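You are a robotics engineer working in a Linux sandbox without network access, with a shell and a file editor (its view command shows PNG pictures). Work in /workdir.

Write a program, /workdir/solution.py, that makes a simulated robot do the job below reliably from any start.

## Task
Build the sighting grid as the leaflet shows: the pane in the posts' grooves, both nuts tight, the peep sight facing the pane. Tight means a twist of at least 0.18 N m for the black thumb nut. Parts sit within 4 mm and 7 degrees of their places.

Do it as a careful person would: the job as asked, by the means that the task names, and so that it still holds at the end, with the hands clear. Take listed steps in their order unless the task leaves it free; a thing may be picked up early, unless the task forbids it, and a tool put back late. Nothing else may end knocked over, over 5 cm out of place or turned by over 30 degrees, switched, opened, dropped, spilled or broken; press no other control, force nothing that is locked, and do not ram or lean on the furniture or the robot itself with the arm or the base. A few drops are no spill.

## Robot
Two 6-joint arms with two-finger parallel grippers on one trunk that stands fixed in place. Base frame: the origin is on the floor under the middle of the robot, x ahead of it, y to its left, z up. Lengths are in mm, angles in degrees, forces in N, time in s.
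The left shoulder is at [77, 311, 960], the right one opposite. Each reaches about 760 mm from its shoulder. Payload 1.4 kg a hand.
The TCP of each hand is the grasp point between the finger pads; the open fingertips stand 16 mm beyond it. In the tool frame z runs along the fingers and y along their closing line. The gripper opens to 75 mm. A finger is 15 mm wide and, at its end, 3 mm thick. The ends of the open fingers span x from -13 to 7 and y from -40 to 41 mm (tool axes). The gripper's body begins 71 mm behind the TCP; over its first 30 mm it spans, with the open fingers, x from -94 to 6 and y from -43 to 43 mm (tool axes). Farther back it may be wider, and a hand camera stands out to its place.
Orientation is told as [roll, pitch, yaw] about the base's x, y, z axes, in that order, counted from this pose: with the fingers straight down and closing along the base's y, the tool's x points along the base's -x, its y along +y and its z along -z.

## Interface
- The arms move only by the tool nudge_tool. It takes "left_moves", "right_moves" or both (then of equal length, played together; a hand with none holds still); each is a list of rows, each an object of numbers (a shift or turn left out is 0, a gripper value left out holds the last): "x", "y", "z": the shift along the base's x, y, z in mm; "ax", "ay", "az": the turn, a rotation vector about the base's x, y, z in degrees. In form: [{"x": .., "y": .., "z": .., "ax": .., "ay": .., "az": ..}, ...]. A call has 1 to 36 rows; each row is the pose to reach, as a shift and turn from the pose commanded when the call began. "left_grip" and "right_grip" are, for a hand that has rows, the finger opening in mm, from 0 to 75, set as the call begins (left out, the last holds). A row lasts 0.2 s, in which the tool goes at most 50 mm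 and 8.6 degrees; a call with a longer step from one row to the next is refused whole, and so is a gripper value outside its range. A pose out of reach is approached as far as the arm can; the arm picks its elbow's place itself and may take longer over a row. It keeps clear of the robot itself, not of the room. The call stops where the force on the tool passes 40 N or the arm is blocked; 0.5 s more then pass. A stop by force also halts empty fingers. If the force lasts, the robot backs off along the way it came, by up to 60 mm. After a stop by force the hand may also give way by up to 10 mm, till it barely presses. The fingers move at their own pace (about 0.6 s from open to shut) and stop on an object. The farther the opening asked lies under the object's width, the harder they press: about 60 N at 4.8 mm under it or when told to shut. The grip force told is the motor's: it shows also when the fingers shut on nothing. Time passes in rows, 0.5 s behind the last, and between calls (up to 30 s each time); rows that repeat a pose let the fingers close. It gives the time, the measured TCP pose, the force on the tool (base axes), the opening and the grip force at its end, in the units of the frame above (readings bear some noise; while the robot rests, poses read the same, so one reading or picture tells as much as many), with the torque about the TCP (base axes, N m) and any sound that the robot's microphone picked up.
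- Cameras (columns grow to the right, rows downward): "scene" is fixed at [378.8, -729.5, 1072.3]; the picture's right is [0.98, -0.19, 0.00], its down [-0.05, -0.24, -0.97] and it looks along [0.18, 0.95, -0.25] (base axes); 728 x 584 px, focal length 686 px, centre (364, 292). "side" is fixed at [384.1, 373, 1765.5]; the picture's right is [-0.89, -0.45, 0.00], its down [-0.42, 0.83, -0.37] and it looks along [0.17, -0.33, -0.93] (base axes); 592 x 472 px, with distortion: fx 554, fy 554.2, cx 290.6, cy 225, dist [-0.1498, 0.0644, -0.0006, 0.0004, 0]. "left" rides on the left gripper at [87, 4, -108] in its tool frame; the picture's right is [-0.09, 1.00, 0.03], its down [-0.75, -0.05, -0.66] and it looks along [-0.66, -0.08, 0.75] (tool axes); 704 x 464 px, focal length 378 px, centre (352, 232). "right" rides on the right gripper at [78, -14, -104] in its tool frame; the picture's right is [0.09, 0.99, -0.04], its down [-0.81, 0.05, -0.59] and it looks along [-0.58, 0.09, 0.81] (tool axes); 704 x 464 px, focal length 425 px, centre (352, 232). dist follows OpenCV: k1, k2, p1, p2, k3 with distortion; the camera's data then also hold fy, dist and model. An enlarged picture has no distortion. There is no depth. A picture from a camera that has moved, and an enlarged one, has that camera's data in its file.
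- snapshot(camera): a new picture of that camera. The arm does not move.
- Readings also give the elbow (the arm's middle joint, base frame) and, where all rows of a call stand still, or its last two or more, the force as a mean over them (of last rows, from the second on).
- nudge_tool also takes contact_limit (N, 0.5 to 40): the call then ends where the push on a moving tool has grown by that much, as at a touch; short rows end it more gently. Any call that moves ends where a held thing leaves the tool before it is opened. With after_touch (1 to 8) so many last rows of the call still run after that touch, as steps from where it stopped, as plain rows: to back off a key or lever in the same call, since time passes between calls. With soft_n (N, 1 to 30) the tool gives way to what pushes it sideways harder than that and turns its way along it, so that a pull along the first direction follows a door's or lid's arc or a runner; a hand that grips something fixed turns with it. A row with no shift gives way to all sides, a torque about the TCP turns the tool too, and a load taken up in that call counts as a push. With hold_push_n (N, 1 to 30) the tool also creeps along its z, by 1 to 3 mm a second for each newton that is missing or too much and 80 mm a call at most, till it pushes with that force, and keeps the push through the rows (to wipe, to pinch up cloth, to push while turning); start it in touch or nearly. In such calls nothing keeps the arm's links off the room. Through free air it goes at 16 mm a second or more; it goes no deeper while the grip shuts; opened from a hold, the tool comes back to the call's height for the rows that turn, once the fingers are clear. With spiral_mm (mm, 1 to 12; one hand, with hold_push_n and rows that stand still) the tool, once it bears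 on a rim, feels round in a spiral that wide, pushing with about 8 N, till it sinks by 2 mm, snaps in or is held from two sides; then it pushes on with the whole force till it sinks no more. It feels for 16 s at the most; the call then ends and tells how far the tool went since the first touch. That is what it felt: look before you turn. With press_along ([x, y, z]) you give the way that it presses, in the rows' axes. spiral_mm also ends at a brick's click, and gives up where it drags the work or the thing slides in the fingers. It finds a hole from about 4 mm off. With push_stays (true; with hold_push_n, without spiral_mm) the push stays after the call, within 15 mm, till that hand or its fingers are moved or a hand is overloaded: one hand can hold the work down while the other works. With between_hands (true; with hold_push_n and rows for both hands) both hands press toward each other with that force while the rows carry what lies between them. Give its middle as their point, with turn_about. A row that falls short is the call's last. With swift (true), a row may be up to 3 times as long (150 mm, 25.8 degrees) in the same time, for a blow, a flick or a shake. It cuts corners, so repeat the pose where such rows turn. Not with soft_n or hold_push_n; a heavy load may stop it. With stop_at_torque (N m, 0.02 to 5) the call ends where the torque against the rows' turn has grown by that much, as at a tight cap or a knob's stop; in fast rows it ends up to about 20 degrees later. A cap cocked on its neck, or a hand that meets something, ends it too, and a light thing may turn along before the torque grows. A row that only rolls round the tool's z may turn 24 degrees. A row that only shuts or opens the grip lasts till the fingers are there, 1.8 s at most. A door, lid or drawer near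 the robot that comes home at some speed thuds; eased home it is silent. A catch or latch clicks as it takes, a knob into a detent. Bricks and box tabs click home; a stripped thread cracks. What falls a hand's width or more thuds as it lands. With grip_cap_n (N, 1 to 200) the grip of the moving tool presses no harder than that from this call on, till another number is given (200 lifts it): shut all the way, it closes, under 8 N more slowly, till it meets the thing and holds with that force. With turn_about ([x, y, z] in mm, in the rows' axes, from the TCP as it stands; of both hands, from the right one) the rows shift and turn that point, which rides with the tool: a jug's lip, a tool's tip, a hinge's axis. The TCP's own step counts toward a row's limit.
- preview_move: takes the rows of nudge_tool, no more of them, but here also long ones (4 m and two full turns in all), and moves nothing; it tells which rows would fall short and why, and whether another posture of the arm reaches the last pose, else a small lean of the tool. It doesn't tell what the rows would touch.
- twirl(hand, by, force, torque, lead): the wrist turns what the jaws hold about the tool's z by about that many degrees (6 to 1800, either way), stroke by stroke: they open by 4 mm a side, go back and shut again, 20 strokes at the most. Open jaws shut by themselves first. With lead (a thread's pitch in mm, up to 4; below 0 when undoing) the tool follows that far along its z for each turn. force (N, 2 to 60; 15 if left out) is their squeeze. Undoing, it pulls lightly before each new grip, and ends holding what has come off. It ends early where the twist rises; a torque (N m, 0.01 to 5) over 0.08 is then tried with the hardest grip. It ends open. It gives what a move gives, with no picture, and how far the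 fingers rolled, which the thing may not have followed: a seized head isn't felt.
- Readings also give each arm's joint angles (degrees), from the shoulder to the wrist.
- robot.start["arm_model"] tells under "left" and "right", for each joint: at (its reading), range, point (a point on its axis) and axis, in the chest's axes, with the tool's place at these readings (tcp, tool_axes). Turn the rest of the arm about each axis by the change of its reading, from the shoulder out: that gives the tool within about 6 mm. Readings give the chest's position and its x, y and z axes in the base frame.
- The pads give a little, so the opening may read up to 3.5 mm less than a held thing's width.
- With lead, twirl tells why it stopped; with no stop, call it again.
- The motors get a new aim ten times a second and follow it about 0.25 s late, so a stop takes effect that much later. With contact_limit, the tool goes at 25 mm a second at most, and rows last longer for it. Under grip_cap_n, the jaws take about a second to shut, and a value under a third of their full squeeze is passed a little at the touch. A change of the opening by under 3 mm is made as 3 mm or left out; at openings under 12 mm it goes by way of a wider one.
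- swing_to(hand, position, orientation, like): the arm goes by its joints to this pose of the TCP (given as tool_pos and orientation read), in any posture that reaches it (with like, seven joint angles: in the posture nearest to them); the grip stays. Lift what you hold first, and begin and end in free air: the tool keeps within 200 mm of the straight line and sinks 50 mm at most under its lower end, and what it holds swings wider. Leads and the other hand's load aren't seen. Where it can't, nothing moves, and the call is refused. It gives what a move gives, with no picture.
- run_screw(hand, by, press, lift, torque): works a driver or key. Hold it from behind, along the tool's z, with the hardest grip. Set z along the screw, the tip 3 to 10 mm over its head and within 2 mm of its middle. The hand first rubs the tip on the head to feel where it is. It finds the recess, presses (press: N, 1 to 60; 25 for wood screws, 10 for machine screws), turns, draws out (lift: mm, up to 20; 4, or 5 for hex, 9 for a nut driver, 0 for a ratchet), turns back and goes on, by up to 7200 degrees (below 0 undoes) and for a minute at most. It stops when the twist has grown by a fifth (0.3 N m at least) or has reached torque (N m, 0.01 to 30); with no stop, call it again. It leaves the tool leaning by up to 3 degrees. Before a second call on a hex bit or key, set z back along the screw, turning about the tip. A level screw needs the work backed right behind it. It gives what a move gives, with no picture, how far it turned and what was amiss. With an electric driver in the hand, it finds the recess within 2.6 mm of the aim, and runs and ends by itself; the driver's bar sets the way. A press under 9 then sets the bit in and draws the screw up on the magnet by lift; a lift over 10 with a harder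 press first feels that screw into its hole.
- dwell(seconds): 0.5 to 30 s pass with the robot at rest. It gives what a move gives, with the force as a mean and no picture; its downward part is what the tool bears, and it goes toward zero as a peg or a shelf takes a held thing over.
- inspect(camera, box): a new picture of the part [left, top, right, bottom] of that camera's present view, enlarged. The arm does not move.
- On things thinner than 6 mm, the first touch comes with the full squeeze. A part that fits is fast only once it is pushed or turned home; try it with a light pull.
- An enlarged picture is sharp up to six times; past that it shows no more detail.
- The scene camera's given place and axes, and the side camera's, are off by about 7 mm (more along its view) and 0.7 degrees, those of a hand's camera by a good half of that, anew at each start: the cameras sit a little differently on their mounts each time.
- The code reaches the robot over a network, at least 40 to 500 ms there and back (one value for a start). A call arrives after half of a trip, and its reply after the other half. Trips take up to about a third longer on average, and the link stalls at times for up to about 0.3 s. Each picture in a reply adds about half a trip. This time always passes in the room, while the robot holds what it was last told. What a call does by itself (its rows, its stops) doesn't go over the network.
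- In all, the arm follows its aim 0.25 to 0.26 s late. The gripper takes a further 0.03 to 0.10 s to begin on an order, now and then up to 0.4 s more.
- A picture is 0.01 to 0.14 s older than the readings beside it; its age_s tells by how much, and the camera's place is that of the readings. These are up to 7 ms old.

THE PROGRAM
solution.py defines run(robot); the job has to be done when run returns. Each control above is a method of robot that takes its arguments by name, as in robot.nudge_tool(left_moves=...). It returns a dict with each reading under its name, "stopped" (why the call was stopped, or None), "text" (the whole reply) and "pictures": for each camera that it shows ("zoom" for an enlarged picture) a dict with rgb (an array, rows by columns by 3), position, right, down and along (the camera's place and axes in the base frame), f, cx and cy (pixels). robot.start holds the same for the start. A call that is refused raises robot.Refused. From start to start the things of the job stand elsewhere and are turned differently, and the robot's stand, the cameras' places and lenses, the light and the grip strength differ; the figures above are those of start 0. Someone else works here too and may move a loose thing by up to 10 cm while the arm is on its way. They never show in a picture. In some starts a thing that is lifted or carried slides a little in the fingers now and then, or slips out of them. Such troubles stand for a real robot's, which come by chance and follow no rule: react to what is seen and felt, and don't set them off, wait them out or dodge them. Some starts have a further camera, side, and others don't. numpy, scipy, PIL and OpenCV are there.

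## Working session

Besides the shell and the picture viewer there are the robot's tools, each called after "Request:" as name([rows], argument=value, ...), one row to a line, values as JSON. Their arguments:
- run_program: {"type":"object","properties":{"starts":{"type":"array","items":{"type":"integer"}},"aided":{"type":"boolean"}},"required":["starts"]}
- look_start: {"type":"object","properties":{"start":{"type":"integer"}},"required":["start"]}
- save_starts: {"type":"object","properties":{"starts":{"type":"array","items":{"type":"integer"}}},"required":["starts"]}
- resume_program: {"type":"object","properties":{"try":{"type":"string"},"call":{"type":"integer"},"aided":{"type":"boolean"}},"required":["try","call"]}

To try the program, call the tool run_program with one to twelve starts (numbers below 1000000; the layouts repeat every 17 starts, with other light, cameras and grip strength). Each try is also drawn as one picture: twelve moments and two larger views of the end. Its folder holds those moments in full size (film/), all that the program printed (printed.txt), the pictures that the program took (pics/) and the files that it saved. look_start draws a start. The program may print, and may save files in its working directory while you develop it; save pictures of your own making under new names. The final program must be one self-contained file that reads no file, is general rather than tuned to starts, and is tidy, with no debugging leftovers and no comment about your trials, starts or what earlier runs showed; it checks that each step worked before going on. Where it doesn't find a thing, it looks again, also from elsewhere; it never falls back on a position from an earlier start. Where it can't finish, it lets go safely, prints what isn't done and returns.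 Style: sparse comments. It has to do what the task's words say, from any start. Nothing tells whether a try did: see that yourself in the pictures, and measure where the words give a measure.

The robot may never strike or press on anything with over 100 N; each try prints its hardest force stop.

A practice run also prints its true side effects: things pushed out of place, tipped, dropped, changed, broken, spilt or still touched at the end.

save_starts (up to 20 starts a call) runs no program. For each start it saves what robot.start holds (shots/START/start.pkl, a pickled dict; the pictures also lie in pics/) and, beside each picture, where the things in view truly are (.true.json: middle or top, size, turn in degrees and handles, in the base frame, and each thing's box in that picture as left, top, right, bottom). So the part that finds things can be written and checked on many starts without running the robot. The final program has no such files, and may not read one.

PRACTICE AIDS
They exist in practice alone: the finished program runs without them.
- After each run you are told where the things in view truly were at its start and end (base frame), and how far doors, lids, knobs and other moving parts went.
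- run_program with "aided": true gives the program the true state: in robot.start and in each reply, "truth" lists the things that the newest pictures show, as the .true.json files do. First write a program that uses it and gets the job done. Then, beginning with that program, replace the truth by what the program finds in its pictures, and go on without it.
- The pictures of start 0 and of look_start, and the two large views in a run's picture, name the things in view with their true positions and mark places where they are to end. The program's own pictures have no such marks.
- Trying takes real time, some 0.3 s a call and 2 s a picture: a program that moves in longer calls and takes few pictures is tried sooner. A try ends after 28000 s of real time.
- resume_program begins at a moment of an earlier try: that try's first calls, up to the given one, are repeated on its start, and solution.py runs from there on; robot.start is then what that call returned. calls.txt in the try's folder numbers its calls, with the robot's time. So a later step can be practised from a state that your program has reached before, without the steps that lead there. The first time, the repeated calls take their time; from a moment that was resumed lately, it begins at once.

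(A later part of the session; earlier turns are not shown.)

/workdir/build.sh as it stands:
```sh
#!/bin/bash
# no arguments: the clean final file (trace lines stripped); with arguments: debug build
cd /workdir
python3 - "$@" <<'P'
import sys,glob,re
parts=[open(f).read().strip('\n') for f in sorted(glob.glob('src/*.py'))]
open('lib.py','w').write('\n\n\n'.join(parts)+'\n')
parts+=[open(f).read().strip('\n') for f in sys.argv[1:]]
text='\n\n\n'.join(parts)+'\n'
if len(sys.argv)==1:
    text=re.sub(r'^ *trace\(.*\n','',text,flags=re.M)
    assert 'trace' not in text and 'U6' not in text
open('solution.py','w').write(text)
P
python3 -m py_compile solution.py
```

Request:
run_program(starts=[2010,2011,2012,2013,2014,2015,2016,2017,2023,2026])

```text
start 2010: the program ran to its end; ended at 1595 s after 742 calls; force stops 0; side effects: none; picture: runs/050_start2010/film.png
truly, at the start (base frame, mm): grid frame base middle [542.0, -91.0, 743.0], turned -104.0 degrees; grooved post middle [464.0, 97.0, 815.0], turned 82.0 degrees; grooved post middle [526.0, 88.0, 815.0], turned -86.0 degrees; grid pane middle [447.0, -271.0, 790.0], turned 4.0 degrees; top rail middle [346.0, -53.0, 740.0], turned -127.0 degrees; sight stem middle [369.0, 63.0, 759.0], turned 169.0 degrees; peep sight middle [319.0, 110.0, 754.0], turned -149.0 degrees; black thumb nut middle [455.0, -385.0, 740.0], turned -87.0 degrees; black thumb nut middle [381.0, -178.0, 740.0], turned -159.0 degrees; pane holder middle [447.0, -269.0, 744.0], turned -86.0 degrees; prism arm middle [374.0, -430.0, 747.0], turned -125.0 degrees; thick thumb middle [505.0, 304.0, 760.0], turned -126.0 degrees; wrist stand middle [532.0, 405.0, 763.0], turned -86.0 degrees; brass column middle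 [565.0, -436.0, 809.0], turned -96.0 degrees; long finger joint middle [558.0, 574.0, 768.0], turned -104.0 degrees; wooden palm middle [578.0, 305.0, 780.0], turned -121.0 degrees
truly, at the end (base frame, mm): grid frame base middle [542.0, -91.0, 743.0], turned -104.0 degrees; grooved post middle [570.0, -175.0, 816.0], turned 73.0 degrees; grooved post middle [607.0, -31.0, 816.0], turned -106.0 degrees; grid pane middle [588.0, -103.0, 808.0], turned 76.0 degrees; top rail middle [588.0, -103.0, 872.0], turned -104.0 degrees; sight stem middle [491.0, -78.0, 765.0], turned 76.0 degrees; peep sight middle [491.0, -78.0, 802.0], turned -104.0 degrees; black thumb nut middle [570.0, -175.0, 887.0], turned -57.0 degrees; black thumb nut middle [607.0, -31.0, 887.0], turned -166.0 degrees; prism arm middle [374.0, -430.0, 747.0], turned -125.0 degrees; brass column middle [565.0, -436.0, 809.0], turned -96.0 degrees; thick thumb middle [505.0, 304.0, 760.0], turned -126.0 degrees; pane holder middle [447.0, -269.0, 744.0], turned -86.0 degrees; wrist stand middle [532.0, 405.0, 763.0], turned -86.0 degrees; lucida board middle [459.0, -647.0, 760.0], turned -82.0 degrees; long finger joint middle [558.0, 574.0, 768.0], turned -104.0 degrees
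Setback: the nut is not where it was.
The sighting grid is built and both nuts are tight.

start 2011: the program ran to its end; ended at 1244 s after 604 calls; force stops 0; side effects: none; picture: runs/050_start2011/film.png
truly, at the start (base frame, mm): grid frame base middle [484.0, -19.0, 761.0], turned 84.0 degrees; grooved post middle [432.0, 143.0, 832.0], turned -167.0 degrees; grooved post middle [494.0, 144.0, 832.0], turned -167.0 degrees; grid pane middle [561.0, -221.0, 808.0], turned -34.0 degrees; top rail middle [362.0, -21.0, 757.0], turned -97.0 degrees; sight stem middle [289.0, 165.0, 776.0], turned 36.0 degrees; peep sight middle [503.0, 199.0, 771.0], turned 19.0 degrees; black thumb nut middle [353.0, -212.0, 758.0], turned 76.0 degrees; black thumb nut middle [390.0, -290.0, 758.0], turned -73.0 degrees; thick thumb middle [404.0, 292.0, 778.0], turned -134.0 degrees; brass column middle [523.0, -348.0, 827.0], turned -137.0 degrees; pane holder middle [562.0, -220.0, 762.0], turned -124.0 degrees; long finger joint middle [470.0, 676.0, 785.0], turned -110.0 degrees; wooden palm middle [524.0, 296.0, 797.0], turned -134.0 degrees; wrist stand middle [563.0, 526.0, 781.0], turned -139.0 degrees; column holder middle [523.0, -348.0, 764.0], turned -137.0 degrees
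truly, at the end (base frame, mm): grid frame base middle [484.0, -19.0, 761.0], turned 84.0 degrees; grooved post middle [428.0, -88.0, 833.0], turned 81.0 degrees; grooved post middle [444.0, 59.0, 833.0], turned -99.0 degrees; grid pane middle [436.0, -14.0, 826.0], turned 84.0 degrees; top rail middle [436.0, -14.0, 889.0], turned -96.0 degrees; sight stem middle [535.0, -25.0, 782.0], turned -6.0 degrees; peep sight middle [535.0, -25.0, 819.0], turned 83.0 degrees; black thumb nut middle [428.0, -88.0, 905.0], turned 68.0 degrees; black thumb nut middle [444.0, 59.0, 905.0], turned -27.0 degrees; prism arm middle [317.0, -436.0, 764.0], turned -43.0 degrees; thick thumb middle [404.0, 292.0, 778.0], turned -134.0 degrees; brass column middle [523.0, -348.0, 827.0], turned -137.0 degrees; lucida board middle [452.0, -594.0, 778.0], turned -56.0 degrees; column holder middle [523.0, -348.0, 764.0], turned -137.0 degrees; wooden palm middle [524.0, 296.0, 797.0], turned -134.0 degrees; long finger joint middle [470.0, 676.0, 785.0], turned -110.0 degrees
The sighting grid is built and both nuts are tight.

start 2012: the program ran to its end; ended at 1259 s after 685 calls; force stops 0; side effects: none; picture: runs/050_start2012/film.png
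truly, at the start (base frame, mm): grid frame base middle [551.0, 4.0, 744.0], turned -106.0 degrees; grooved post middle [428.0, -218.0, 816.0], turned 168.0 degrees; grooved post middle [485.0, -244.0, 816.0], turned 66.0 degrees; grid pane middle [535.0, 181.0, 791.0], turned -5.0 degrees; top rail middle [424.0, -57.0, 741.0], turned -101.0 degrees; sight stem middle [328.0, 117.0, 760.0], turned 69.0 degrees; peep sight middle [508.0, 260.0, 755.0], turned -132.0 degrees; black thumb nut middle [316.0, -95.0, 741.0], turned 119.0 degrees; black thumb nut middle [314.0, -235.0, 741.0], turned 85.0 degrees; post holder middle [485.0, -244.0, 744.0], turned -114.0 degrees; pane holder middle [535.0, 183.0, 745.0], turned -95.0 degrees; prism arm middle [348.0, -376.0, 748.0], turned -76.0 degrees; brass column middle [546.0, -406.0, 810.0], turned -108.0 degrees; thick thumb middle [449.0, 408.0, 761.0], turned -36.0 degrees; column holder middle [546.0, -406.0, 747.0], turned -108.0 degrees; wooden palm middle [583.0, 389.0, 781.0], turned -80.0 degrees
truly, at the end (base frame, mm): grid frame base middle [547.0, 9.0, 744.0], turned -111.0 degrees; grooved post middle [618.0, 62.0, 817.0], turned -113.0 degrees; grooved post middle [566.0, -77.0, 817.0], turned 66.0 degrees; grid pane middle [592.0, -8.0, 809.0], turned 70.0 degrees; top rail middle [592.0, -8.0, 873.0], turned -111.0 degrees; sight stem middle [498.0, 28.0, 766.0], turned 69.0 degrees; peep sight middle [499.0, 27.0, 803.0], turned -111.0 degrees; black thumb nut middle [618.0, 62.0, 888.0], turned 133.0 degrees; black thumb nut middle [566.0, -77.0, 888.0], turned -26.0 degrees; prism arm middle [348.0, -376.0, 748.0], turned -76.0 degrees; thick thumb middle [449.0, 408.0, 761.0], turned -36.0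 degrees; brass column middle [546.0, -406.0, 810.0], turned -108.0 degrees; lucida board middle [460.0, -578.0, 761.0], turned -51.0 degrees; column holder middle [546.0, -406.0, 747.0], turned -108.0 degrees; post holder middle [482.0, -239.0, 744.0], turned -113.0 degrees; wooden palm middle [583.0, 389.0, 781.0], turned -80.0 degrees
The sighting grid is built and both nuts are tight.

start 2013: the program ran to its end; ended at 1090 s after 614 calls; force stops 0; side effects: none; picture: runs/050_start2013/film.png
truly, at the start (base frame, mm): grid frame base middle [396.0, 36.0, 745.0], turned -88.0 degrees; grooved post middle [296.0, 198.0, 817.0], turned 118.0 degrees; grooved post middle [351.0, 227.0, 817.0], turned 128.0 degrees; grid pane middle [369.0, -145.0, 792.0], turned 18.0 degrees; top rail middle [227.0, -53.0, 742.0], turned -92.0 degrees; sight stem middle [502.0, -51.0, 761.0], turned -175.0 degrees; peep sight middle [237.0, 108.0, 756.0], turned -130.0 degrees; black thumb nut middle [281.0, -18.0, 742.0], turned -54.0 degrees; black thumb nut middle [509.0, -119.0, 742.0], turned 70.0 degrees; brass column middle [429.0, -377.0, 811.0], turned -101.0 degrees; prism arm middle [240.0, -384.0, 749.0], turned -23.0 degrees; column holder middle [429.0, -377.0, 748.0], turned -101.0 degrees; post holder middle [351.0, 227.0, 745.0], turned -62.0 degrees; lucida board middle [412.0, -565.0, 762.0], turned -85.0 degrees; thick thumb middle [332.0, 343.0, 762.0], turned -38.0 degrees; wooden palm middle [464.0, 356.0, 782.0], turned -59.0 degrees
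truly, at the end (base frame, mm): grid frame base middle [394.0, 36.0, 745.0], turned -90.0 degrees; grooved post middle [442.0, 110.0, 818.0], turned -93.0 degrees; grooved post middle [443.0, -38.0, 818.0], turned 87.0 degrees; grid pane middle [442.0, 37.0, 810.0], turned 91.0 degrees; top rail middle [442.0, 37.0, 874.0], turned -90.0 degrees; sight stem middle [342.0, 36.0, 767.0], turned 1.0 degrees; peep sight middle [342.0, 36.0, 804.0], turned -90.0 degrees; black thumb nut middle [442.0, 110.0, 889.0], turned 10.0 degrees; black thumb nut middle [443.0, -38.0, 889.0], turned 40.0 degrees; brass column middle [429.0, -377.0, 811.0], turned -101.0 degrees; prism arm middle [240.0, -384.0, 749.0], turned -23.0 degrees; thick thumb middle [332.0, 343.0, 762.0], turned -38.0 degrees; wrist stand middle [357.0, 575.0, 765.0], turned -117.0 degrees; column holder middle [429.0, -377.0, 748.0], turned -101.0 degrees; lucida board middle [412.0, -565.0, 762.0], turned -85.0 degrees; wooden palm middle [464.0, 356.0, 782.0], turned -59.0 degrees
The sighting grid is built and both nuts are tight.

start 2014: the program ran to its end; ended at 1180 s after 632 calls; force stops 0; side effects: none; picture: runs/050_start2014/film.png
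truly, at the start (base frame, mm): grid frame base middle [435.0, 157.0, 753.0], turned -69.0 degrees; grooved post middle [307.0, 272.0, 825.0], turned 39.0 degrees; grooved post middle [356.0, 311.0, 825.0], turned 140.0 degrees; grid pane middle [512.0, -34.0, 800.0], turned 14.0 degrees; top rail middle [342.0, -89.0, 750.0], turned -88.0 degrees; sight stem middle [556.0, 452.0, 769.0], turned 173.0 degrees; peep sight middle [582.0, 232.0, 764.0], turned 8.0 degrees; black thumb nut middle [408.0, -75.0, 750.0], turned 164.0 degrees; black thumb nut middle [323.0, 41.0, 750.0], turned 74.0 degrees; post holder middle [356.0, 311.0, 753.0], turned -52.0 degrees; thick thumb middle [305.0, 540.0, 770.0], turned -103.0 degrees; pane holder middle [511.0, -32.0, 754.0], turned -76.0 degrees; brass column middle [519.0, -178.0, 819.0], turned -28.0 degrees; wooden palm middle [525.0, 541.0, 790.0], turned -87.0 degrees; column holder middle [519.0, -178.0, 756.0], turned -28.0 degrees; prism arm middle [395.0, -283.0, 757.0], turned -68.0 degrees
truly, at the end (base frame, mm): grid frame base middle [435.0, 157.0, 753.0], turned -69.0 degrees; grooved post middle [453.0, 244.0, 826.0], turned -72.0 degrees; grooved post middle [506.0, 105.0, 826.0], turned 108.0 degrees; grid pane middle [480.0, 175.0, 818.0], turned -69.0 degrees; top rail middle [480.0, 175.0, 882.0], turned -69.0 degrees; sight stem middle [386.0, 139.0, 775.0], turned 111.0 degrees; peep sight middle [385.0, 139.0, 812.0], turned -69.0 degrees; black thumb nut middle [506.0, 105.0, 897.0], turned -176.0 degrees; black thumb nut middle [453.0, 244.0, 897.0], turned 93.0 degrees; thick thumb middle [305.0, 540.0, 770.0], turned -103.0 degrees; post holder middle [356.0, 310.0, 753.0], turned -52.0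 degrees; prism arm middle [395.0, -283.0, 757.0], turned -68.0 degrees; wooden palm middle [525.0, 541.0, 790.0], turned -87.0 degrees; brass column middle [519.0, -178.0, 819.0], turned -28.0 degrees; lucida board middle [595.0, -389.0, 770.0], turned -63.0 degrees
The sighting grid is built and both nuts are tight.

start 2015: the program ran to its end; ended at 1228 s after 639 calls; force stops 0; side effects: none; picture: runs/050_start2015/film.png
truly, at the start (base frame, mm): grid frame base middle [476.0, -81.0, 754.0], turned -106.0 degrees; grooved post middle [432.0, 87.0, 825.0], turned -95.0 degrees; grooved post middle [492.0, 71.0, 825.0], turned 173.0 degrees; grid pane middle [540.0, -270.0, 801.0], turned 7.0 degrees; top rail middle [339.0, 108.0, 750.0], turned -102.0 degrees; sight stem middle [636.0, -76.0, 769.0], turned 64.0 degrees; peep sight middle [697.0, 195.0, 765.0], turned 11.0 degrees; black thumb nut middle [379.0, -325.0, 751.0], turned 143.0 degrees; black thumb nut middle [398.0, -233.0, 751.0], turned -34.0 degrees; pane holder middle [539.0, -268.0, 755.0], turned -83.0 degrees; prism arm middle [381.0, -400.0, 757.0], turned -138.0 degrees; brass column middle [551.0, -390.0, 820.0], turned -62.0 degrees; column holder middle [551.0, -390.0, 757.0], turned -62.0 degrees; post holder middle [492.0, 71.0, 753.0], turned -105.0 degrees; thick thumb middle [476.0, 329.0, 771.0], turned -71.0 degrees
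truly, at the end (base frame, mm): grid frame base middle [476.0, -81.0, 754.0], turned -106.0 degrees; grooved post middle [543.0, -24.0, 826.0], turned -107.0 degrees; grooved post middle [502.0, -166.0, 826.0], turned 71.0 degrees; grid pane middle [522.0, -94.0, 819.0], turned 74.0 degrees; top rail middle [523.0, -96.0, 882.0], turned -106.0 degrees; sight stem middle [426.0, -66.0, 775.0], turned 74.0 degrees; peep sight middle [426.0, -66.0, 813.0], turned -105.0 degrees; black thumb nut middle [502.0, -166.0, 898.0], turned 90.0 degrees; black thumb nut middle [543.0, -24.0, 898.0], turned -42.0 degrees; prism arm middle [381.0, -400.0, 757.0], turned -138.0 degrees; brass column middle [551.0, -390.0, 820.0], turned -62.0 degrees; thick thumb middle [476.0, 329.0, 771.0], turned -71.0 degrees; lucida board middle [437.0, -621.0, 771.0], turned -80.0 degrees; column holder middle [551.0, -390.0, 757.0], turned -62.0 degrees; wrist stand middle [538.0, 475.0, 774.0], turned -69.0 degrees; long finger joint middle [539.0, 593.0, 778.0], turned -99.0 degrees
The sighting grid is built and both nuts are tight.

start 2016: the program ran to its end; ended at 1204 s after 678 calls; force stops 0; side effects: none; picture: runs/050_start2016/film.png
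truly, at the start (base frame, mm): grid frame base middle [457.0, -3.0, 754.0], turned -95.0 degrees; grooved post middle [486.0, -189.0, 826.0], turned -65.0 degrees; grooved post middle [427.0, -207.0, 826.0], turned -80.0 degrees; grid pane middle [490.0, 176.0, 801.0], turned 169.0 degrees; top rail middle [326.0, -8.0, 751.0], turned -101.0 degrees; sight stem middle [390.0, 237.0, 770.0], turned 176.0 degrees; peep sight middle [574.0, 46.0, 765.0], turned 22.0 degrees; black thumb nut middle [267.0, -18.0, 751.0], turned 97.0 degrees; black thumb nut middle [314.0, -124.0, 751.0], turned -87.0 degrees; post holder middle [427.0, -207.0, 754.0], turned 107.0 degrees; brass column middle [430.0, -356.0, 820.0], turned -74.0 degrees; column holder middle [430.0, -356.0, 757.0], turned -74.0 degrees; pane holder middle [490.0, 174.0, 755.0], turned 79.0 degrees; prism arm middle [313.0, -395.0, 758.0], turned -102.0 degrees; wooden palm middle [476.0, 350.0, 791.0], turned -93.0 degrees; thick thumb middle [387.0, 438.0, 771.0], turned -131.0 degrees
truly, at the end (base frame, mm): grid frame base middle [454.0, 0.0, 754.0], turned -97.0 degrees; grooved post middle [493.0, -79.0, 827.0], turned 81.0 degrees; grooved post middle [510.0, 68.0, 827.0], turned -99.0 degrees; grid pane middle [502.0, -6.0, 819.0], turned 84.0 degrees; top rail middle [502.0, -7.0, 883.0], turned -96.0 degrees; sight stem middle [402.0, 5.0, 776.0], turned 173.0 degrees; peep sight middle [402.0, 6.0, 813.0], turned 82.0 degrees; black thumb nut middle [510.0, 68.0, 898.0], turned 149.0 degrees; black thumb nut middle [493.0, -79.0, 898.0], turned -154.0 degrees; prism arm middle [313.0, -395.0, 758.0], turned -102.0 degrees; brass column middle [430.0, -356.0, 820.0], turned -74.0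 degrees; thick thumb middle [387.0, 438.0, 771.0], turned -131.0 degrees; column holder middle [430.0, -356.0, 757.0], turned -74.0 degrees; wooden palm middle [476.0, 350.0, 791.0], turned -93.0 degrees; wrist stand middle [423.0, 582.0, 774.0], turned -34.0 degrees; lucida board middle [460.0, -572.0, 771.0], turned -70.0 degrees
The sighting grid is built and both nuts are tight.

start 2017: the program ran to its end; ended at 1229 s after 610 calls; force stops 0; side effects: none; picture: runs/050_start2017/film.png
truly, at the start (base frame, mm): grid frame base middle [493.0, -19.0, 743.0], turned -77.0 degrees; grooved post middle [474.0, 144.0, 814.0], turned -86.0 degrees; grooved post middle [533.0, 161.0, 814.0], turned 106.0 degrees; grid pane middle [606.0, -209.0, 790.0], turned -22.0 degrees; top rail middle [337.0, 241.0, 739.0], turned 105.0 degrees; sight stem middle [523.0, 263.0, 758.0], turned -81.0 degrees; peep sight middle [435.0, -187.0, 754.0], turned 134.0 degrees; black thumb nut middle [654.0, 1.0, 740.0], turned -119.0 degrees; black thumb nut middle [494.0, -241.0, 740.0], turned 45.0 degrees; prism arm middle [397.0, -429.0, 746.0], turned -106.0 degrees; lucida board middle [539.0, -540.0, 760.0], turned -78.0 degrees; post holder middle [533.0, 161.0, 742.0], turned -74.0 degrees; thick thumb middle [440.0, 331.0, 760.0], turned -45.0 degrees; brass column middle [557.0, -300.0, 809.0], turned -110.0 degrees; column holder middle [557.0, -300.0, 746.0], turned -110.0 degrees; wooden palm middle [488.0, 399.0, 779.0], turned -88.0 degrees
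truly, at the end (base frame, mm): grid frame base middle [493.0, -19.0, 743.0], turned -78.0 degrees; grooved post middle [525.0, 64.0, 815.0], turned -80.0 degrees; grooved post middle [556.0, -81.0, 815.0], turned 100.0 degrees; grid pane middle [541.0, -9.0, 808.0], turned -77.0 degrees; top rail middle [540.0, -9.0, 871.0], turned 102.0 degrees; sight stem middle [442.0, -30.0, 764.0], turned -77.0 degrees; peep sight middle [442.0, -30.0, 802.0], turned 104.0 degrees; black thumb nut middle [556.0, -81.0, 887.0], turned -132.0 degrees; black thumb nut middle [525.0, 64.0, 887.0], turned 57.0 degrees; prism arm middle [397.0, -429.0, 746.0], turned -106.0 degrees; thick thumb middle [440.0, 331.0, 760.0], turned -45.0 degrees; wooden palm middle [488.0, 399.0, 779.0], turned -88.0 degrees; long finger joint middle [416.0, 643.0, 767.0], turned -79.0 degrees; brass column middle [557.0, -300.0, 809.0], turned -110.0 degrees; lucida board middle [539.0, -540.0, 760.0], turned -78.0 degrees; wrist stand middle [527.0, 556.0, 763.0], turned -139.0 degrees
The sighting grid is built and both nuts are tight.

start 2023: the program ran to its end; ended at 1238 s after 702 calls; force stops 0; side effects: none; picture: runs/050_start2023/film.png
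truly, at the start (base frame, mm): grid frame base middle [639.0, 56.0, 755.0], turned -96.0 degrees; grooved post middle [706.0, -121.0, 826.0], turned -169.0 degrees; grooved post middle [644.0, -119.0, 826.0], turned -94.0 degrees; grid pane middle [671.0, 230.0, 802.0], turned 169.0 degrees; top rail middle [470.0, 10.0, 751.0], turned -90.0 degrees; sight stem middle [590.0, 362.0, 770.0], turned -43.0 degrees; peep sight middle [464.0, 234.0, 765.0], turned 82.0 degrees; black thumb nut middle [519.0, -119.0, 752.0], turned -179.0 degrees; black thumb nut middle [438.0, -181.0, 752.0], turned 132.0 degrees; thick thumb middle [515.0, 445.0, 772.0], turned -78.0 degrees; prism arm middle [476.0, -288.0, 758.0], turned -49.0 degrees; wooden palm middle [640.0, 457.0, 791.0], turned -147.0 degrees; wrist stand middle [621.0, 568.0, 775.0], turned -48.0 degrees; lucida board middle [614.0, -509.0, 772.0], turned -62.0 degrees
truly, at the end (base frame, mm): grid frame base middle [517.0, 34.0, 755.0], turned -88.0 degrees; grooved post middle [568.0, -38.0, 827.0], turned 91.0 degrees; grooved post middle [562.0, 110.0, 827.0], turned -86.0 degrees; grid pane middle [566.0, 36.0, 820.0], turned 92.0 degrees; top rail middle [441.0, -410.0, 751.0], turned 90.0 degrees; sight stem middle [590.0, 362.0, 770.0], turned -43.0 degrees; peep sight middle [464.0, 234.0, 765.0], turned 82.0 degrees; black thumb nut middle [519.0, -119.0, 752.0], turned -179.0 degrees; black thumb nut middle [438.0, -181.0, 752.0], turned 132.0 degrees; thick thumb middle [515.0, 445.0, 772.0], turned -78.0 degrees; prism arm middle [476.0, -288.0, 758.0], turned -49.0 degrees; lucida board middle [614.0, -509.0, 772.0], turned -62.0 degrees; wooden palm middle [640.0, 457.0, 791.0], turned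 -147.0 degrees
Setback: the rail is not where it was.
Setback: the base isn't seen where it was drawn to.
Setback: the part that goes on the posts is not found within reach.
Setback: the part that goes on the posts is not found within reach.
Setback: the part that goes on the posts is not found within reach.
Setback: the part that goes on the posts is not found within reach.
Setback: the part that goes on the posts is not found within reach.
Setback: the part that goes on the posts is not found within reach.
Setback: the part that goes on the posts is not found within reach.
Setback: the part that goes on the posts is not found within reach.
Setback: the part that goes on the posts is not found within reach.
Setback: the part that goes on the posts is not found within reach.
Setback: the part that goes on the posts is not found within reach.
Setback: the part that goes on the posts is not found within reach.
Not done: putting the rail on the posts, and the steps after that.

start 2026: the program ran to its end; ended at 1440 s after 622 calls; force stops 0; side effects: none; picture: runs/050_start2026/film.png
truly, at the start (base frame, mm): grid frame base middle [370.0, 143.0, 747.0], turned -89.0 degrees; grooved post middle [469.0, -97.0, 818.0], turned -126.0 degrees; grooved post middle [419.0, -60.0, 818.0], turned 66.0 degrees; grid pane middle [330.0, 298.0, 794.0], turned 176.0 degrees; top rail middle [218.0, 142.0, 743.0], turned -85.0 degrees; sight stem middle [369.0, 355.0, 762.0], turned 40.0 degrees; peep sight middle [223.0, 341.0, 758.0], turned 115.0 degrees; black thumb nut middle [175.0, 119.0, 744.0], turned 167.0 degrees; black thumb nut middle [267.0, -72.0, 744.0], turned 112.0 degrees; lucida board middle [380.0, -442.0, 764.0], turned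 -68.0 degrees; pane holder middle [330.0, 296.0, 748.0], turned 86.0 degrees; brass column middle [409.0, -214.0, 813.0], turned -58.0 degrees; prism arm middle [233.0, -255.0, 750.0], turned -51.0 degrees; column holder middle [409.0, -214.0, 750.0], turned -58.0 degrees; wooden palm middle [402.0, 452.0, 783.0], turned -91.0 degrees; thick thumb middle [355.0, 527.0, 764.0], turned -102.0 degrees
truly, at the end (base frame, mm): grid frame base middle [370.0, 143.0, 747.0], turned -89.0 degrees; grooved post middle [416.0, 218.0, 819.0], turned -91.0 degrees; grooved post middle [419.0, 70.0, 819.0], turned 88.0 degrees; grid pane middle [417.0, 144.0, 812.0], turned 92.0 degrees; top rail middle [418.0, 145.0, 875.0], turned 92.0 degrees; sight stem middle [317.0, 142.0, 768.0], turned -89.0 degrees; peep sight middle [318.0, 142.0, 806.0], turned 92.0 degrees; black thumb nut middle [419.0, 70.0, 891.0], turned -157.0 degrees; black thumb nut middle [416.0, 218.0, 891.0], turned 177.0 degrees; wooden palm middle [402.0, 452.0, 783.0], turned -91.0 degrees; thick thumb middle [355.0, 527.0, 764.0], turned -102.0 degrees; lucida board middle [380.0, -442.0, 764.0], turned -68.0 degrees; pane holder middle [329.0, 297.0, 748.0], turned 86.0 degrees; prism arm middle [233.0, -255.0, 750.0], turned -51.0 degrees; brass column middle [409.0, -214.0, 813.0], turned -58.0 degrees; column holder middle [409.0, -214.0, 750.0], turned -58.0 degrees
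The sighting grid is built and both nuts are tight.
```

View /workdir/runs/050_start2023/film.png

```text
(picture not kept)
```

```bash
cd /workdir; ls runs/050_start2023/pics | grep png | tr '\n' ' ' | sed 's/.png//g' | cut -c1-3000; cat exp/dbg.py; cat off.py; cat t.sh; ls exp
```

```text
000_left 000_right 000_scene 000_side 004_scene 005_side 007_left 010_left 012_left 015_left 017_left 020_left 022_right 025_right 027_right 030_right 032_right 035_right 041_right 042_right 043_zoom 044_zoom 049_scene 050_side 052_left 055_left 057_left 060_left 062_left 065_left 068_right 071_right 073_right 076_right 078_right 080_right 085_right 089_right 092_right 093_zoom 094_zoom 098_right 102_right 107_left 111_left 119_left 120_zoom 121_zoom 126_scene 127_side 129_left 131_left 133_left 136_left 138_left 140_left 143_right 146_right 148_right 150_right 152_right 154_right 159_right 162_right 168_right 169_zoom 170_zoom 173_left 174_right 175_right 176_zoom 177_zoom 178_zoom 180_right 181_zoom 182_zoom 183_zoom 194_right 195_zoom 196_zoom 197_zoom 200_right 201_zoom 202_zoom 203_zoom 208_right 209_zoom 210_zoom 211_zoom 214_right 217_right 226_right 227_zoom 228_zoom 231_left 232_right 233_right 234_zoom 235_zoom 236_zoom 238_right 239_zoom 240_zoom 241_zoom 245_right 246_zoom 247_zoom 248_zoom 254_right 255_zoom 256_zoom 257_zoom 261_right 262_zoom 263_zoom 264_zoom 269_right 272_right 276_right 277_zoom 278_zoom 282_left 283_right 284_right 285_zoom 286_zoom 287_zoom 289_right 290_zoom 291_zoom 292_zoom 294_right 295_zoom 296_zoom 297_zoom 300_right 301_zoom 302_zoom 303_zoom 307_right 308_zoom 309_zoom 310_zoom 315_left 318_left 323_left 324_zoom 325_zoom 330_right 331_left 332_left 333_zoom 334_zoom 335_zoom 336_zoom 340_left 341_zoom 342_zoom 343_zoom 344_zoom 353_left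 354_zoom 355_zoom 356_zoom 357_zoom 360_left 361_zoom 362_zoom 363_zoom 364_zoom 369_left 370_zoom 371_zoom 372_zoom 373_zoom 379_scene 380_side 383_left 385_left 387_left 389_left 391_left 393_left 395_right 398_right 400_right 402_right 404_right 406_right 412_scene 413_side 415_left 417_left 419_left 421_left 423_left 425_left 427_right 429_right 432_right 434_right 436_right 438_right 443_scene 444_side 446_left 448_left 450_left 452_left 454_left 456_left 458_right 460_right 462_right 465_right 467_right 469_right 474_scene 475_side 477_left 479_left 481_left 483_left 485_left 487_left 489_right 491_right 493_right 495_right 498_right 500_right 505_scene 506_side 508_left 510_left 512_left 514_left 516_left 518_left 520_right 522_right 524_right 526_right 528_right 531_right 536_scene 537_side 539_left 541_left 543_left 545_left 547_left 549_left 551_right 553_right 555_right 557_right 559_right 561_right 567_scene 568_side 570_left 572_left 574_left 576_left 578_left 580_left 582_right 584_right 586_right 588_right 590_right 592_right 598_scene 599_side 601_left 603_left 605_left 607_left 609_left 611_left 613_right 615_right 617_right 619_right 621_right 623_right 629_scene 630_side 632_left 634_left 636_left 638_left 640_left 642_left 644_right 646_right 648_right 650_right 652_right 654_right 660_scene 661_side 663_left 665_left 667_left 669_left 671_left 673_left 675_right 677_right 679_right 681_right 683_right 685_right 691_scene 692_side 694_left 696_left 
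import pickle, time, os, types
np.set_printoptions(precision=2, suppress=True, linewidth=200)
U6 = spread(1, 1)
DBG = dict(n=0, draw=True, dump=True, seen={}, t0=time.time(), log=None)
def trace(*a):
    if DBG['log'] is None: DBG['log'] = open('trace.txt', 'w')
    print('%5.0f' % (time.time()-DBG['t0']), *a, file=DBG['log'], flush=True)
class Dump(pickle.Pickler):
    def persistent_id(self, o):
        if isinstance(o, (type, Shape)):
            for k, v in list(globals().items())+[('FINGERS[%d]' % s, f) for s, f in FINGERS.items()]:
                if v is o: return k
        if o is DBG.get('robot') and o is not None: return 'None'
        if isinstance(o, Clutter):
            if not hasattr(o, 'saved') or not os.path.exists(DBG['dir']+o.saved):
                o.saved = 'c%04d' % DBG['n']; pickle.dump(o.__dict__, open(DBG['dir']+o.saved, 'wb'))
            return 'load_clutter(where+"%s")' % o.saved
        if isinstance(o, Picture):
            if not hasattr(o, 'saved'):
                DBG['p'] = DBG.get('p', 0)+1; o.saved = 'p%04d' % DBG['p']
                pickle.dump({k: v for k, v in o.__dict__.items() if k in ('camera', 'f', 'centre', 'rgb', 'bend', 'size', 'told', 'stances')}, open(DBG['dir']+o.saved, 'wb'))
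            return 'load_picture(where+"%s")' % o.saved
    def reducer_override(self, o):
        if isinstance(o, types.FunctionType) and '<locals>' in o.__qualname__:
            return Closure, (o.__qualname__.split('.<')[0], dict(zip(o.__code__.co_freevars, (c.cell_contents for c in o.__closure__))))
        return NotImplemented
class Closure:
    def __new__(cls, outer, cells):
        code = [c for c in eval(outer).__code__.co_consts if isinstance(c, types.CodeType)][0]
        return types.FunctionType(code, globals(), None, None, tuple(types.CellType(cells.get(k)) for k in code.co_freevars))
def load_clutter(f):
    p = Clutter.__new__(Clutter); p.__dict__.update(pickle.load(open(f, 'rb'))); return p
def load_picture(f):
    p = Picture.__new__(Picture); p.__dict__.update(pickle.load(open(f, 'rb'))); return p
def load_dump(where, name):
    class L(pickle.Unpickler):
        def persistent_load(self, k): return eval(k, globals(), dict(where=where))
    out = L(open(where+name, 'rb')).load()
    for a, b in itertools.permutations(out[0].arms): a.other = b
    return out
def dump(name, w, *rest):
    if w.robot is None: return
    import os
    DBG['robot'] = w.robot; DBG['dir'] = 'dump/'; os.makedirs('dump', exist_ok=True)
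    with open('dump/'+name, 'wb') as f: Dump(f).dump((w, *rest))
def _evidence(self, width, f=Outline.evidence):
    DBG['seen'][id(self)] = self; return f(self, width)
def _fit(world, pictures, *things, f=World.fit, **k):
    DBG['n'] += 1; DBG['seen'] = {}; T0 = things[0].T if things else None
    if DBG['dump']: dump('fit%03d' % DBG['n'], world, pictures, things)
    r = f(world, pictures, *things, **k); outlines = list(DBG['seen'].values())
    if not things: return r
    if len(things) > 3: trace('  fit', DBG['n'], 'all', pictures[0].camera, ' '.join('%s %.2f' % (o.thing.name[-4:], o.quality) for o in outlines))
    else: trace('  fit', DBG['n'], things[0].name[-5:], ' '.join('%s:%d/%.2f' % (o.picture.camera[:2], len(o), o.quality) for o in outlines), (step_between(T0, things[0].T)/U6).round(1))
    for o in outlines if DBG['draw'] else ():
        p = o.picture
        if not hasattr(p, 'drawn'): p.drawn = p.rgb[..., ::-1].copy(); p.file = 'fit%03d_%s_%d.jpg' % (DBG['n'], p.camera, pictures.index(p))
        for u, v in o.pixels: cv2.circle(p.drawn, (int(u*16), int(v*16)), 12, (255, 0, 255), -1, 16, 4)
        if world.robot: cv2.imwrite(p.file, p.drawn)
    return r
def _glide(a, path, speed=28., *r, f=Arm.glide, **k):
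    q0 = a.q; f(a, path, speed, *r, **k)
    with open('glides.pkl', 'ab') as h: pickle.dump((a.side, q0, np.array(path), a.q, speed, a.drag.copy(), a.joints.weight(a.q)), h)
def _read(a, r, f=Arm.read):
    x = [l for l in r.get('text', '').split('\n') if l and not l.startswith(('left_', 'right_', 'chest', 'clock', 'right joints', 'left joints'))]
    if x and r is not getattr(a, 'reply', r): trace('TEXT', x)
    f(a, r)
Outline.evidence, World.fit, Arm.glide, Arm.read = _evidence, _fit, _glide, _read
KIND={'grid frame base':BASE,'grooved post':POST,'grid pane':PANE,'top rail':RAIL,'sight stem':STEM,'peep sight':PEEP,'black thumb nut':NUT,'post holder':HOLDER,'pane holder':STAND}
def truth_check(world):
    tr = DBG.get('truth'); B = [t for t in world.things if t.shape is BASE]
    if not tr or not B: return ''
    x = [x for x in tr if KIND.get(x['name']) is BASE][-1]; M = upright(*x['centre'], x['yaw']*DEG)@inv(upright(*B[0].middle, yaw_of(B[0].T)))
    return 'base %d/%d ' % (norm(B[0].middle-x['centre']), yaw_of(M)/DEG)+' '.join('%.0f' % min([norm(at(M, t.middle)-x['centre']) for x in tr if KIND.get(x['name']) is t.shape]+[999]) for t in world.things)
def _snapshot(world, camera):
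    r = world.robot.snapshot(camera=camera)
    for x in r.get('truth', ()):
        tr = DBG.setdefault('truth', [])
        if x['name'] in KIND and not any(y['name'] == x['name'] and norm(np.subtract(x['centre'], y['centre'])) < 1.5 for y in tr):
            tr.append(x); print(DBG['n'], r['clock'] if 'clock' in r else '', x['name'], x['centre'], x['yaw'], x['tilt'], file=open('truth.txt', 'a'))
    return Picture(camera, r['pictures'][camera], world.stances)
World.snapshot = _snapshot
def _advance(job, seat, f=Job.advance):
    DBG['step'] = DBG.get('step', 0)+1; trace('STEP', DBG['step'], 'clock', max(a.reply['clock'] for a in job.world.arms)); dump('step%d' % DBG['step'], job.world, job); return f(job, seat)
def _free(job, f=Job.withdraw):
    DBG['free'] = DBG.get('free', 0)+1; trace('FREE', DBG['free'], 'clock', max(a.reply['clock'] for a in job.world.arms)); dump('free%d' % DBG['free'], job.world, job); return f(job)
Job.advance, Job.withdraw = _advance, _free
def resumed(robot, where, name):
    w, job = load_dump(where+'dump/', name); w.robot = robot
    for a in w.arms: a.robot = robot
    return job
Job.PATIENCE = 7
def _report(job, f=Job.report): return f(job)+' rss %d' % (__import__('resource').getrusage(0).ru_maxrss/1024)
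Job.report = _report
exec(open('/workdir/lib.py').read()); exec(open('/workdir/exp/dbg.py').read())
from tl import *
import sys
DBG['log']=sys.stdout; DBG['dump']=False
def ld(run,start,n):
    return load_dump('/workdir/runs/%03d_start%d/dump/'%(run,start),'fit%03d'%n if isinstance(n,int) else n)
class R: pass
def survey(i):
    s,out=pickle.load(open(glob.glob(f'/workdir/runs/*_start{i}/survey.pkl')[0],'rb'))
    r=R(); r.start=s; tr=s['truth']+sum((o[3] for o in out),[])
    return r,out,list({(t['name'],tuple(np.round(np.array(t['centre'])/8))):t for t in tr}.values())
def stance(w,o):
    for a,(reply,cmd) in zip(w.arms,o[2]): a.command=cmd; a.read(dict(reply,text=''))
    return Picture(o[0],o[1])
#!/bin/bash
# t.sh run start [from-pattern [to-pattern [grep]]]
cat /workdir/runs/0$1_start$2/trace.txt | awk -v a="${3:-.}" -v b="${4:-NEVER}" '$0~a{f=1} f{print} f&&$0~b{exit}' | sed 's/^ *[0-9]* //; s/  */ /g; s/\[ /[/g; s/ \]/]/g; s/-0\. /0 /g; s/\. / /g' | grep -E -- "${5:-.}" | cut -c1-150
dbg.py
dims.py
drift.py
e10.py
e11.py
e12.py
e13.py
e14.py
e15.py
e16.py
e17.py
e18.py
e19.py
e2.py
e3.py
e4.py
e5.py
e6.py
e7.py
e8.py
e9.py
inj.py
prep.py
raw.py
```

```bash
cd /workdir && df -h . | tail -1 && ./build.sh exp/dbg.py
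```

```text
/dev/vda        252G   23G   59G  28% /
```

Request:
run_program(starts=[2023,2040,2057], aided=true)

```text
start 2023: the program ran to its end; ended at 1921 s after 896 calls; force stops 0; side effects: none; picture: runs/051_start2023/film.png
truly, at the start (base frame, mm): grid frame base middle [639.0, 56.0, 755.0], turned -96.0 degrees; grooved post middle [706.0, -121.0, 826.0], turned -169.0 degrees; grooved post middle [644.0, -119.0, 826.0], turned -94.0 degrees; grid pane middle [671.0, 230.0, 802.0], turned 169.0 degrees; top rail middle [470.0, 10.0, 751.0], turned -90.0 degrees; sight stem middle [590.0, 362.0, 770.0], turned -43.0 degrees; peep sight middle [464.0, 234.0, 765.0], turned 82.0 degrees; black thumb nut middle [519.0, -119.0, 752.0], turned -179.0 degrees; black thumb nut middle [438.0, -181.0, 752.0], turned 132.0 degrees; thick thumb middle [515.0, 445.0, 772.0], turned -78.0 degrees; prism arm middle [476.0, -288.0, 758.0], turned -49.0 degrees; wooden palm middle [640.0, 457.0, 791.0], turned -147.0 degrees; wrist stand middle [621.0, 568.0, 775.0], turned -48.0 degrees; lucida board middle [614.0, -509.0, 772.0], turned -62.0 degrees
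truly, at the end (base frame, mm): grid frame base middle [485.0, 24.0, 755.0], turned -88.0 degrees; grooved post middle [535.0, -49.0, 827.0], turned 93.0 degrees; grooved post middle [531.0, 99.0, 827.0], turned -89.0 degrees; grid pane middle [533.0, 24.0, 820.0], turned 92.0 degrees; top rail middle [459.0, -486.0, 751.0], turned 90.0 degrees; sight stem middle [590.0, 362.0, 770.0], turned -43.0 degrees; peep sight middle [464.0, 234.0, 765.0], turned 82.0 degrees; black thumb nut middle [519.0, -119.0, 752.0], turned -179.0 degrees; black thumb nut middle [438.0, -181.0, 752.0], turned 132.0 degrees; thick thumb middle [515.0, 445.0, 772.0], turned -78.0 degrees; prism arm middle [476.0, -288.0, 758.0], turned -49.0 degrees; lucida board middle [614.0, -509.0, 772.0], turned -62.0 degrees; wooden palm middle [640.0, 457.0, 791.0], turned -147.0 degrees
Setback: the rail is not where it was.
Setback: the part that goes on the posts is not found within reach.
Setback: the part that goes on the posts is not found within reach.
Setback: the part that goes on the posts is not found within reach.
Setback: the part that goes on the posts is not found within reach.
Setback: the part that goes on the posts is not found within reach.
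Setback: the part that goes on the posts is not found within reach.
Not done: putting the rail on the posts, and the steps after that. rss 355

start 2040: the program ran to its end; ended at 860 s after 383 calls; force stops 0; side effects: none; picture: runs/051_start2040/film.png
truly, at the start (base frame, mm): grid frame base middle [639.0, 56.0, 753.0], turned -96.0 degrees; grooved post middle [706.0, -121.0, 824.0], turned -169.0 degrees; grooved post middle [644.0, -119.0, 824.0], turned -94.0 degrees; grid pane middle [671.0, 229.0, 800.0], turned 169.0 degrees; top rail middle [470.0, 10.0, 749.0], turned -90.0 degrees; sight stem middle [590.0, 362.0, 768.0], turned -43.0 degrees; peep sight middle [464.0, 234.0, 764.0], turned 82.0 degrees; black thumb nut middle [519.0, -119.0, 750.0], turned -179.0 degrees; black thumb nut middle [438.0, -181.0, 750.0], turned 132.0 degrees; prism arm middle [476.0, -288.0, 756.0], turned -49.0 degrees; thick thumb middle [515.0, 445.0, 770.0], turned -78.0 degrees; lucida board middle [613.0, -509.0, 770.0], turned -62.0 degrees; wooden palm middle [640.0, 457.0, 789.0], turned -147.0 degrees
truly, at the end (base frame, mm): grid frame base middle [485.0, 68.0, 753.0], turned -53.0 degrees; grooved post middle [705.0, -121.0, 824.0], turned -169.0 degrees; grooved post middle [479.0, 156.0, 825.0], turned -54.0 degrees; grid pane middle [671.0, 229.0, 800.0], turned 169.0 degrees; top rail middle [435.0, -411.0, 749.0], turned 90.0 degrees; sight stem middle [590.0, 362.0, 768.0], turned -43.0 degrees; peep sight middle [464.0, 234.0, 764.0], turned 82.0 degrees; black thumb nut middle [519.0, -119.0, 750.0], turned -179.0 degrees; black thumb nut middle [438.0, -181.0, 750.0], turned 132.0 degrees; thick thumb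 middle [515.0, 445.0, 770.0], turned -78.0 degrees; prism arm middle [476.0, -288.0, 756.0], turned -49.0 degrees; wooden palm middle [640.0, 457.0, 789.0], turned -147.0 degrees; lucida board middle [613.0, -509.0, 770.0], turned -62.0 degrees
Setback: the base isn't seen where it was drawn to.
Setback: the part that goes in socket 2 is not found within reach.
Setback: the part that goes in socket 2 is not found within reach.
Setback: the part that goes in socket 2 is not found within reach.
Setback: the part that goes in socket 2 is not found within reach.
Setback: the part that goes in socket 2 is not found within reach.
Setback: the part that goes in socket 2 is not found within reach.
Setback: the part that goes in socket 2 is not found within reach.
Not done: putting the post in socket 2, and the steps after that. rss 348

start 2057: the program ran to its end; ended at 1337 s after 688 calls; force stops 0; side effects: none; picture: runs/051_start2057/film.png
truly, at the start (base frame, mm): grid frame base middle [539.0, 59.0, 741.0], turned -96.0 degrees; grooved post middle [606.0, -118.0, 813.0], turned -169.0 degrees; grooved post middle [544.0, -116.0, 813.0], turned -94.0 degrees; grid pane middle [571.0, 233.0, 788.0], turned 169.0 degrees; top rail middle [371.0, 13.0, 738.0], turned -90.0 degrees; sight stem middle [491.0, 365.0, 757.0], turned -43.0 degrees; peep sight middle [364.0, 237.0, 752.0], turned 82.0 degrees; black thumb nut middle [419.0, -115.0, 738.0], turned -179.0 degrees; black thumb nut middle [338.0, -178.0, 738.0], turned 132.0 degrees; pane holder middle [571.0, 231.0, 742.0], turned 79.0 degrees; thick thumb middle [415.0, 448.0, 758.0], turned -78.0 degrees; prism arm middle [376.0, -285.0, 745.0], turned -49.0 degrees;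 lucida board middle [514.0, -506.0, 758.0], turned -62.0 degrees; wooden palm middle [540.0, 460.0, 778.0], turned -147.0 degrees; brass column middle [591.0, -319.0, 807.0], turned -47.0 degrees; post holder middle [544.0, -116.0, 741.0], turned 89.0 degrees
truly, at the end (base frame, mm): grid frame base middle [495.0, 81.0, 741.0], turned -76.0 degrees; grooved post middle [560.0, 21.0, 814.0], turned 101.0 degrees; grooved post middle [524.0, 164.0, 814.0], turned -78.0 degrees; grid pane middle [541.0, 93.0, 806.0], turned 104.0 degrees; top rail middle [542.0, 92.0, 870.0], turned -75.0 degrees; sight stem middle [444.0, 68.0, 763.0], turned -76.0 degrees; peep sight middle [444.0, 69.0, 800.0], turned 105.0 degrees; black thumb nut middle [560.0, 21.0, 885.0], turned 168.0 degrees; black thumb nut middle [524.0, 164.0, 885.0], turned 153.0 degrees; thick thumb middle [415.0, 448.0, 758.0], turned -78.0 degrees; prism arm middle [376.0, -285.0, 745.0], turned -49.0 degrees; wooden palm middle [540.0, 460.0, 778.0], turned -147.0 degrees; lucida board middle [514.0, -506.0, 758.0], turned -62.0 degrees; wrist stand middle [521.0, 571.0, 761.0], turned -48.0 degrees; brass column middle [591.0, -319.0, 807.0], turned -47.0 degrees
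The sighting grid is built and both nuts are tight. rss 364
```

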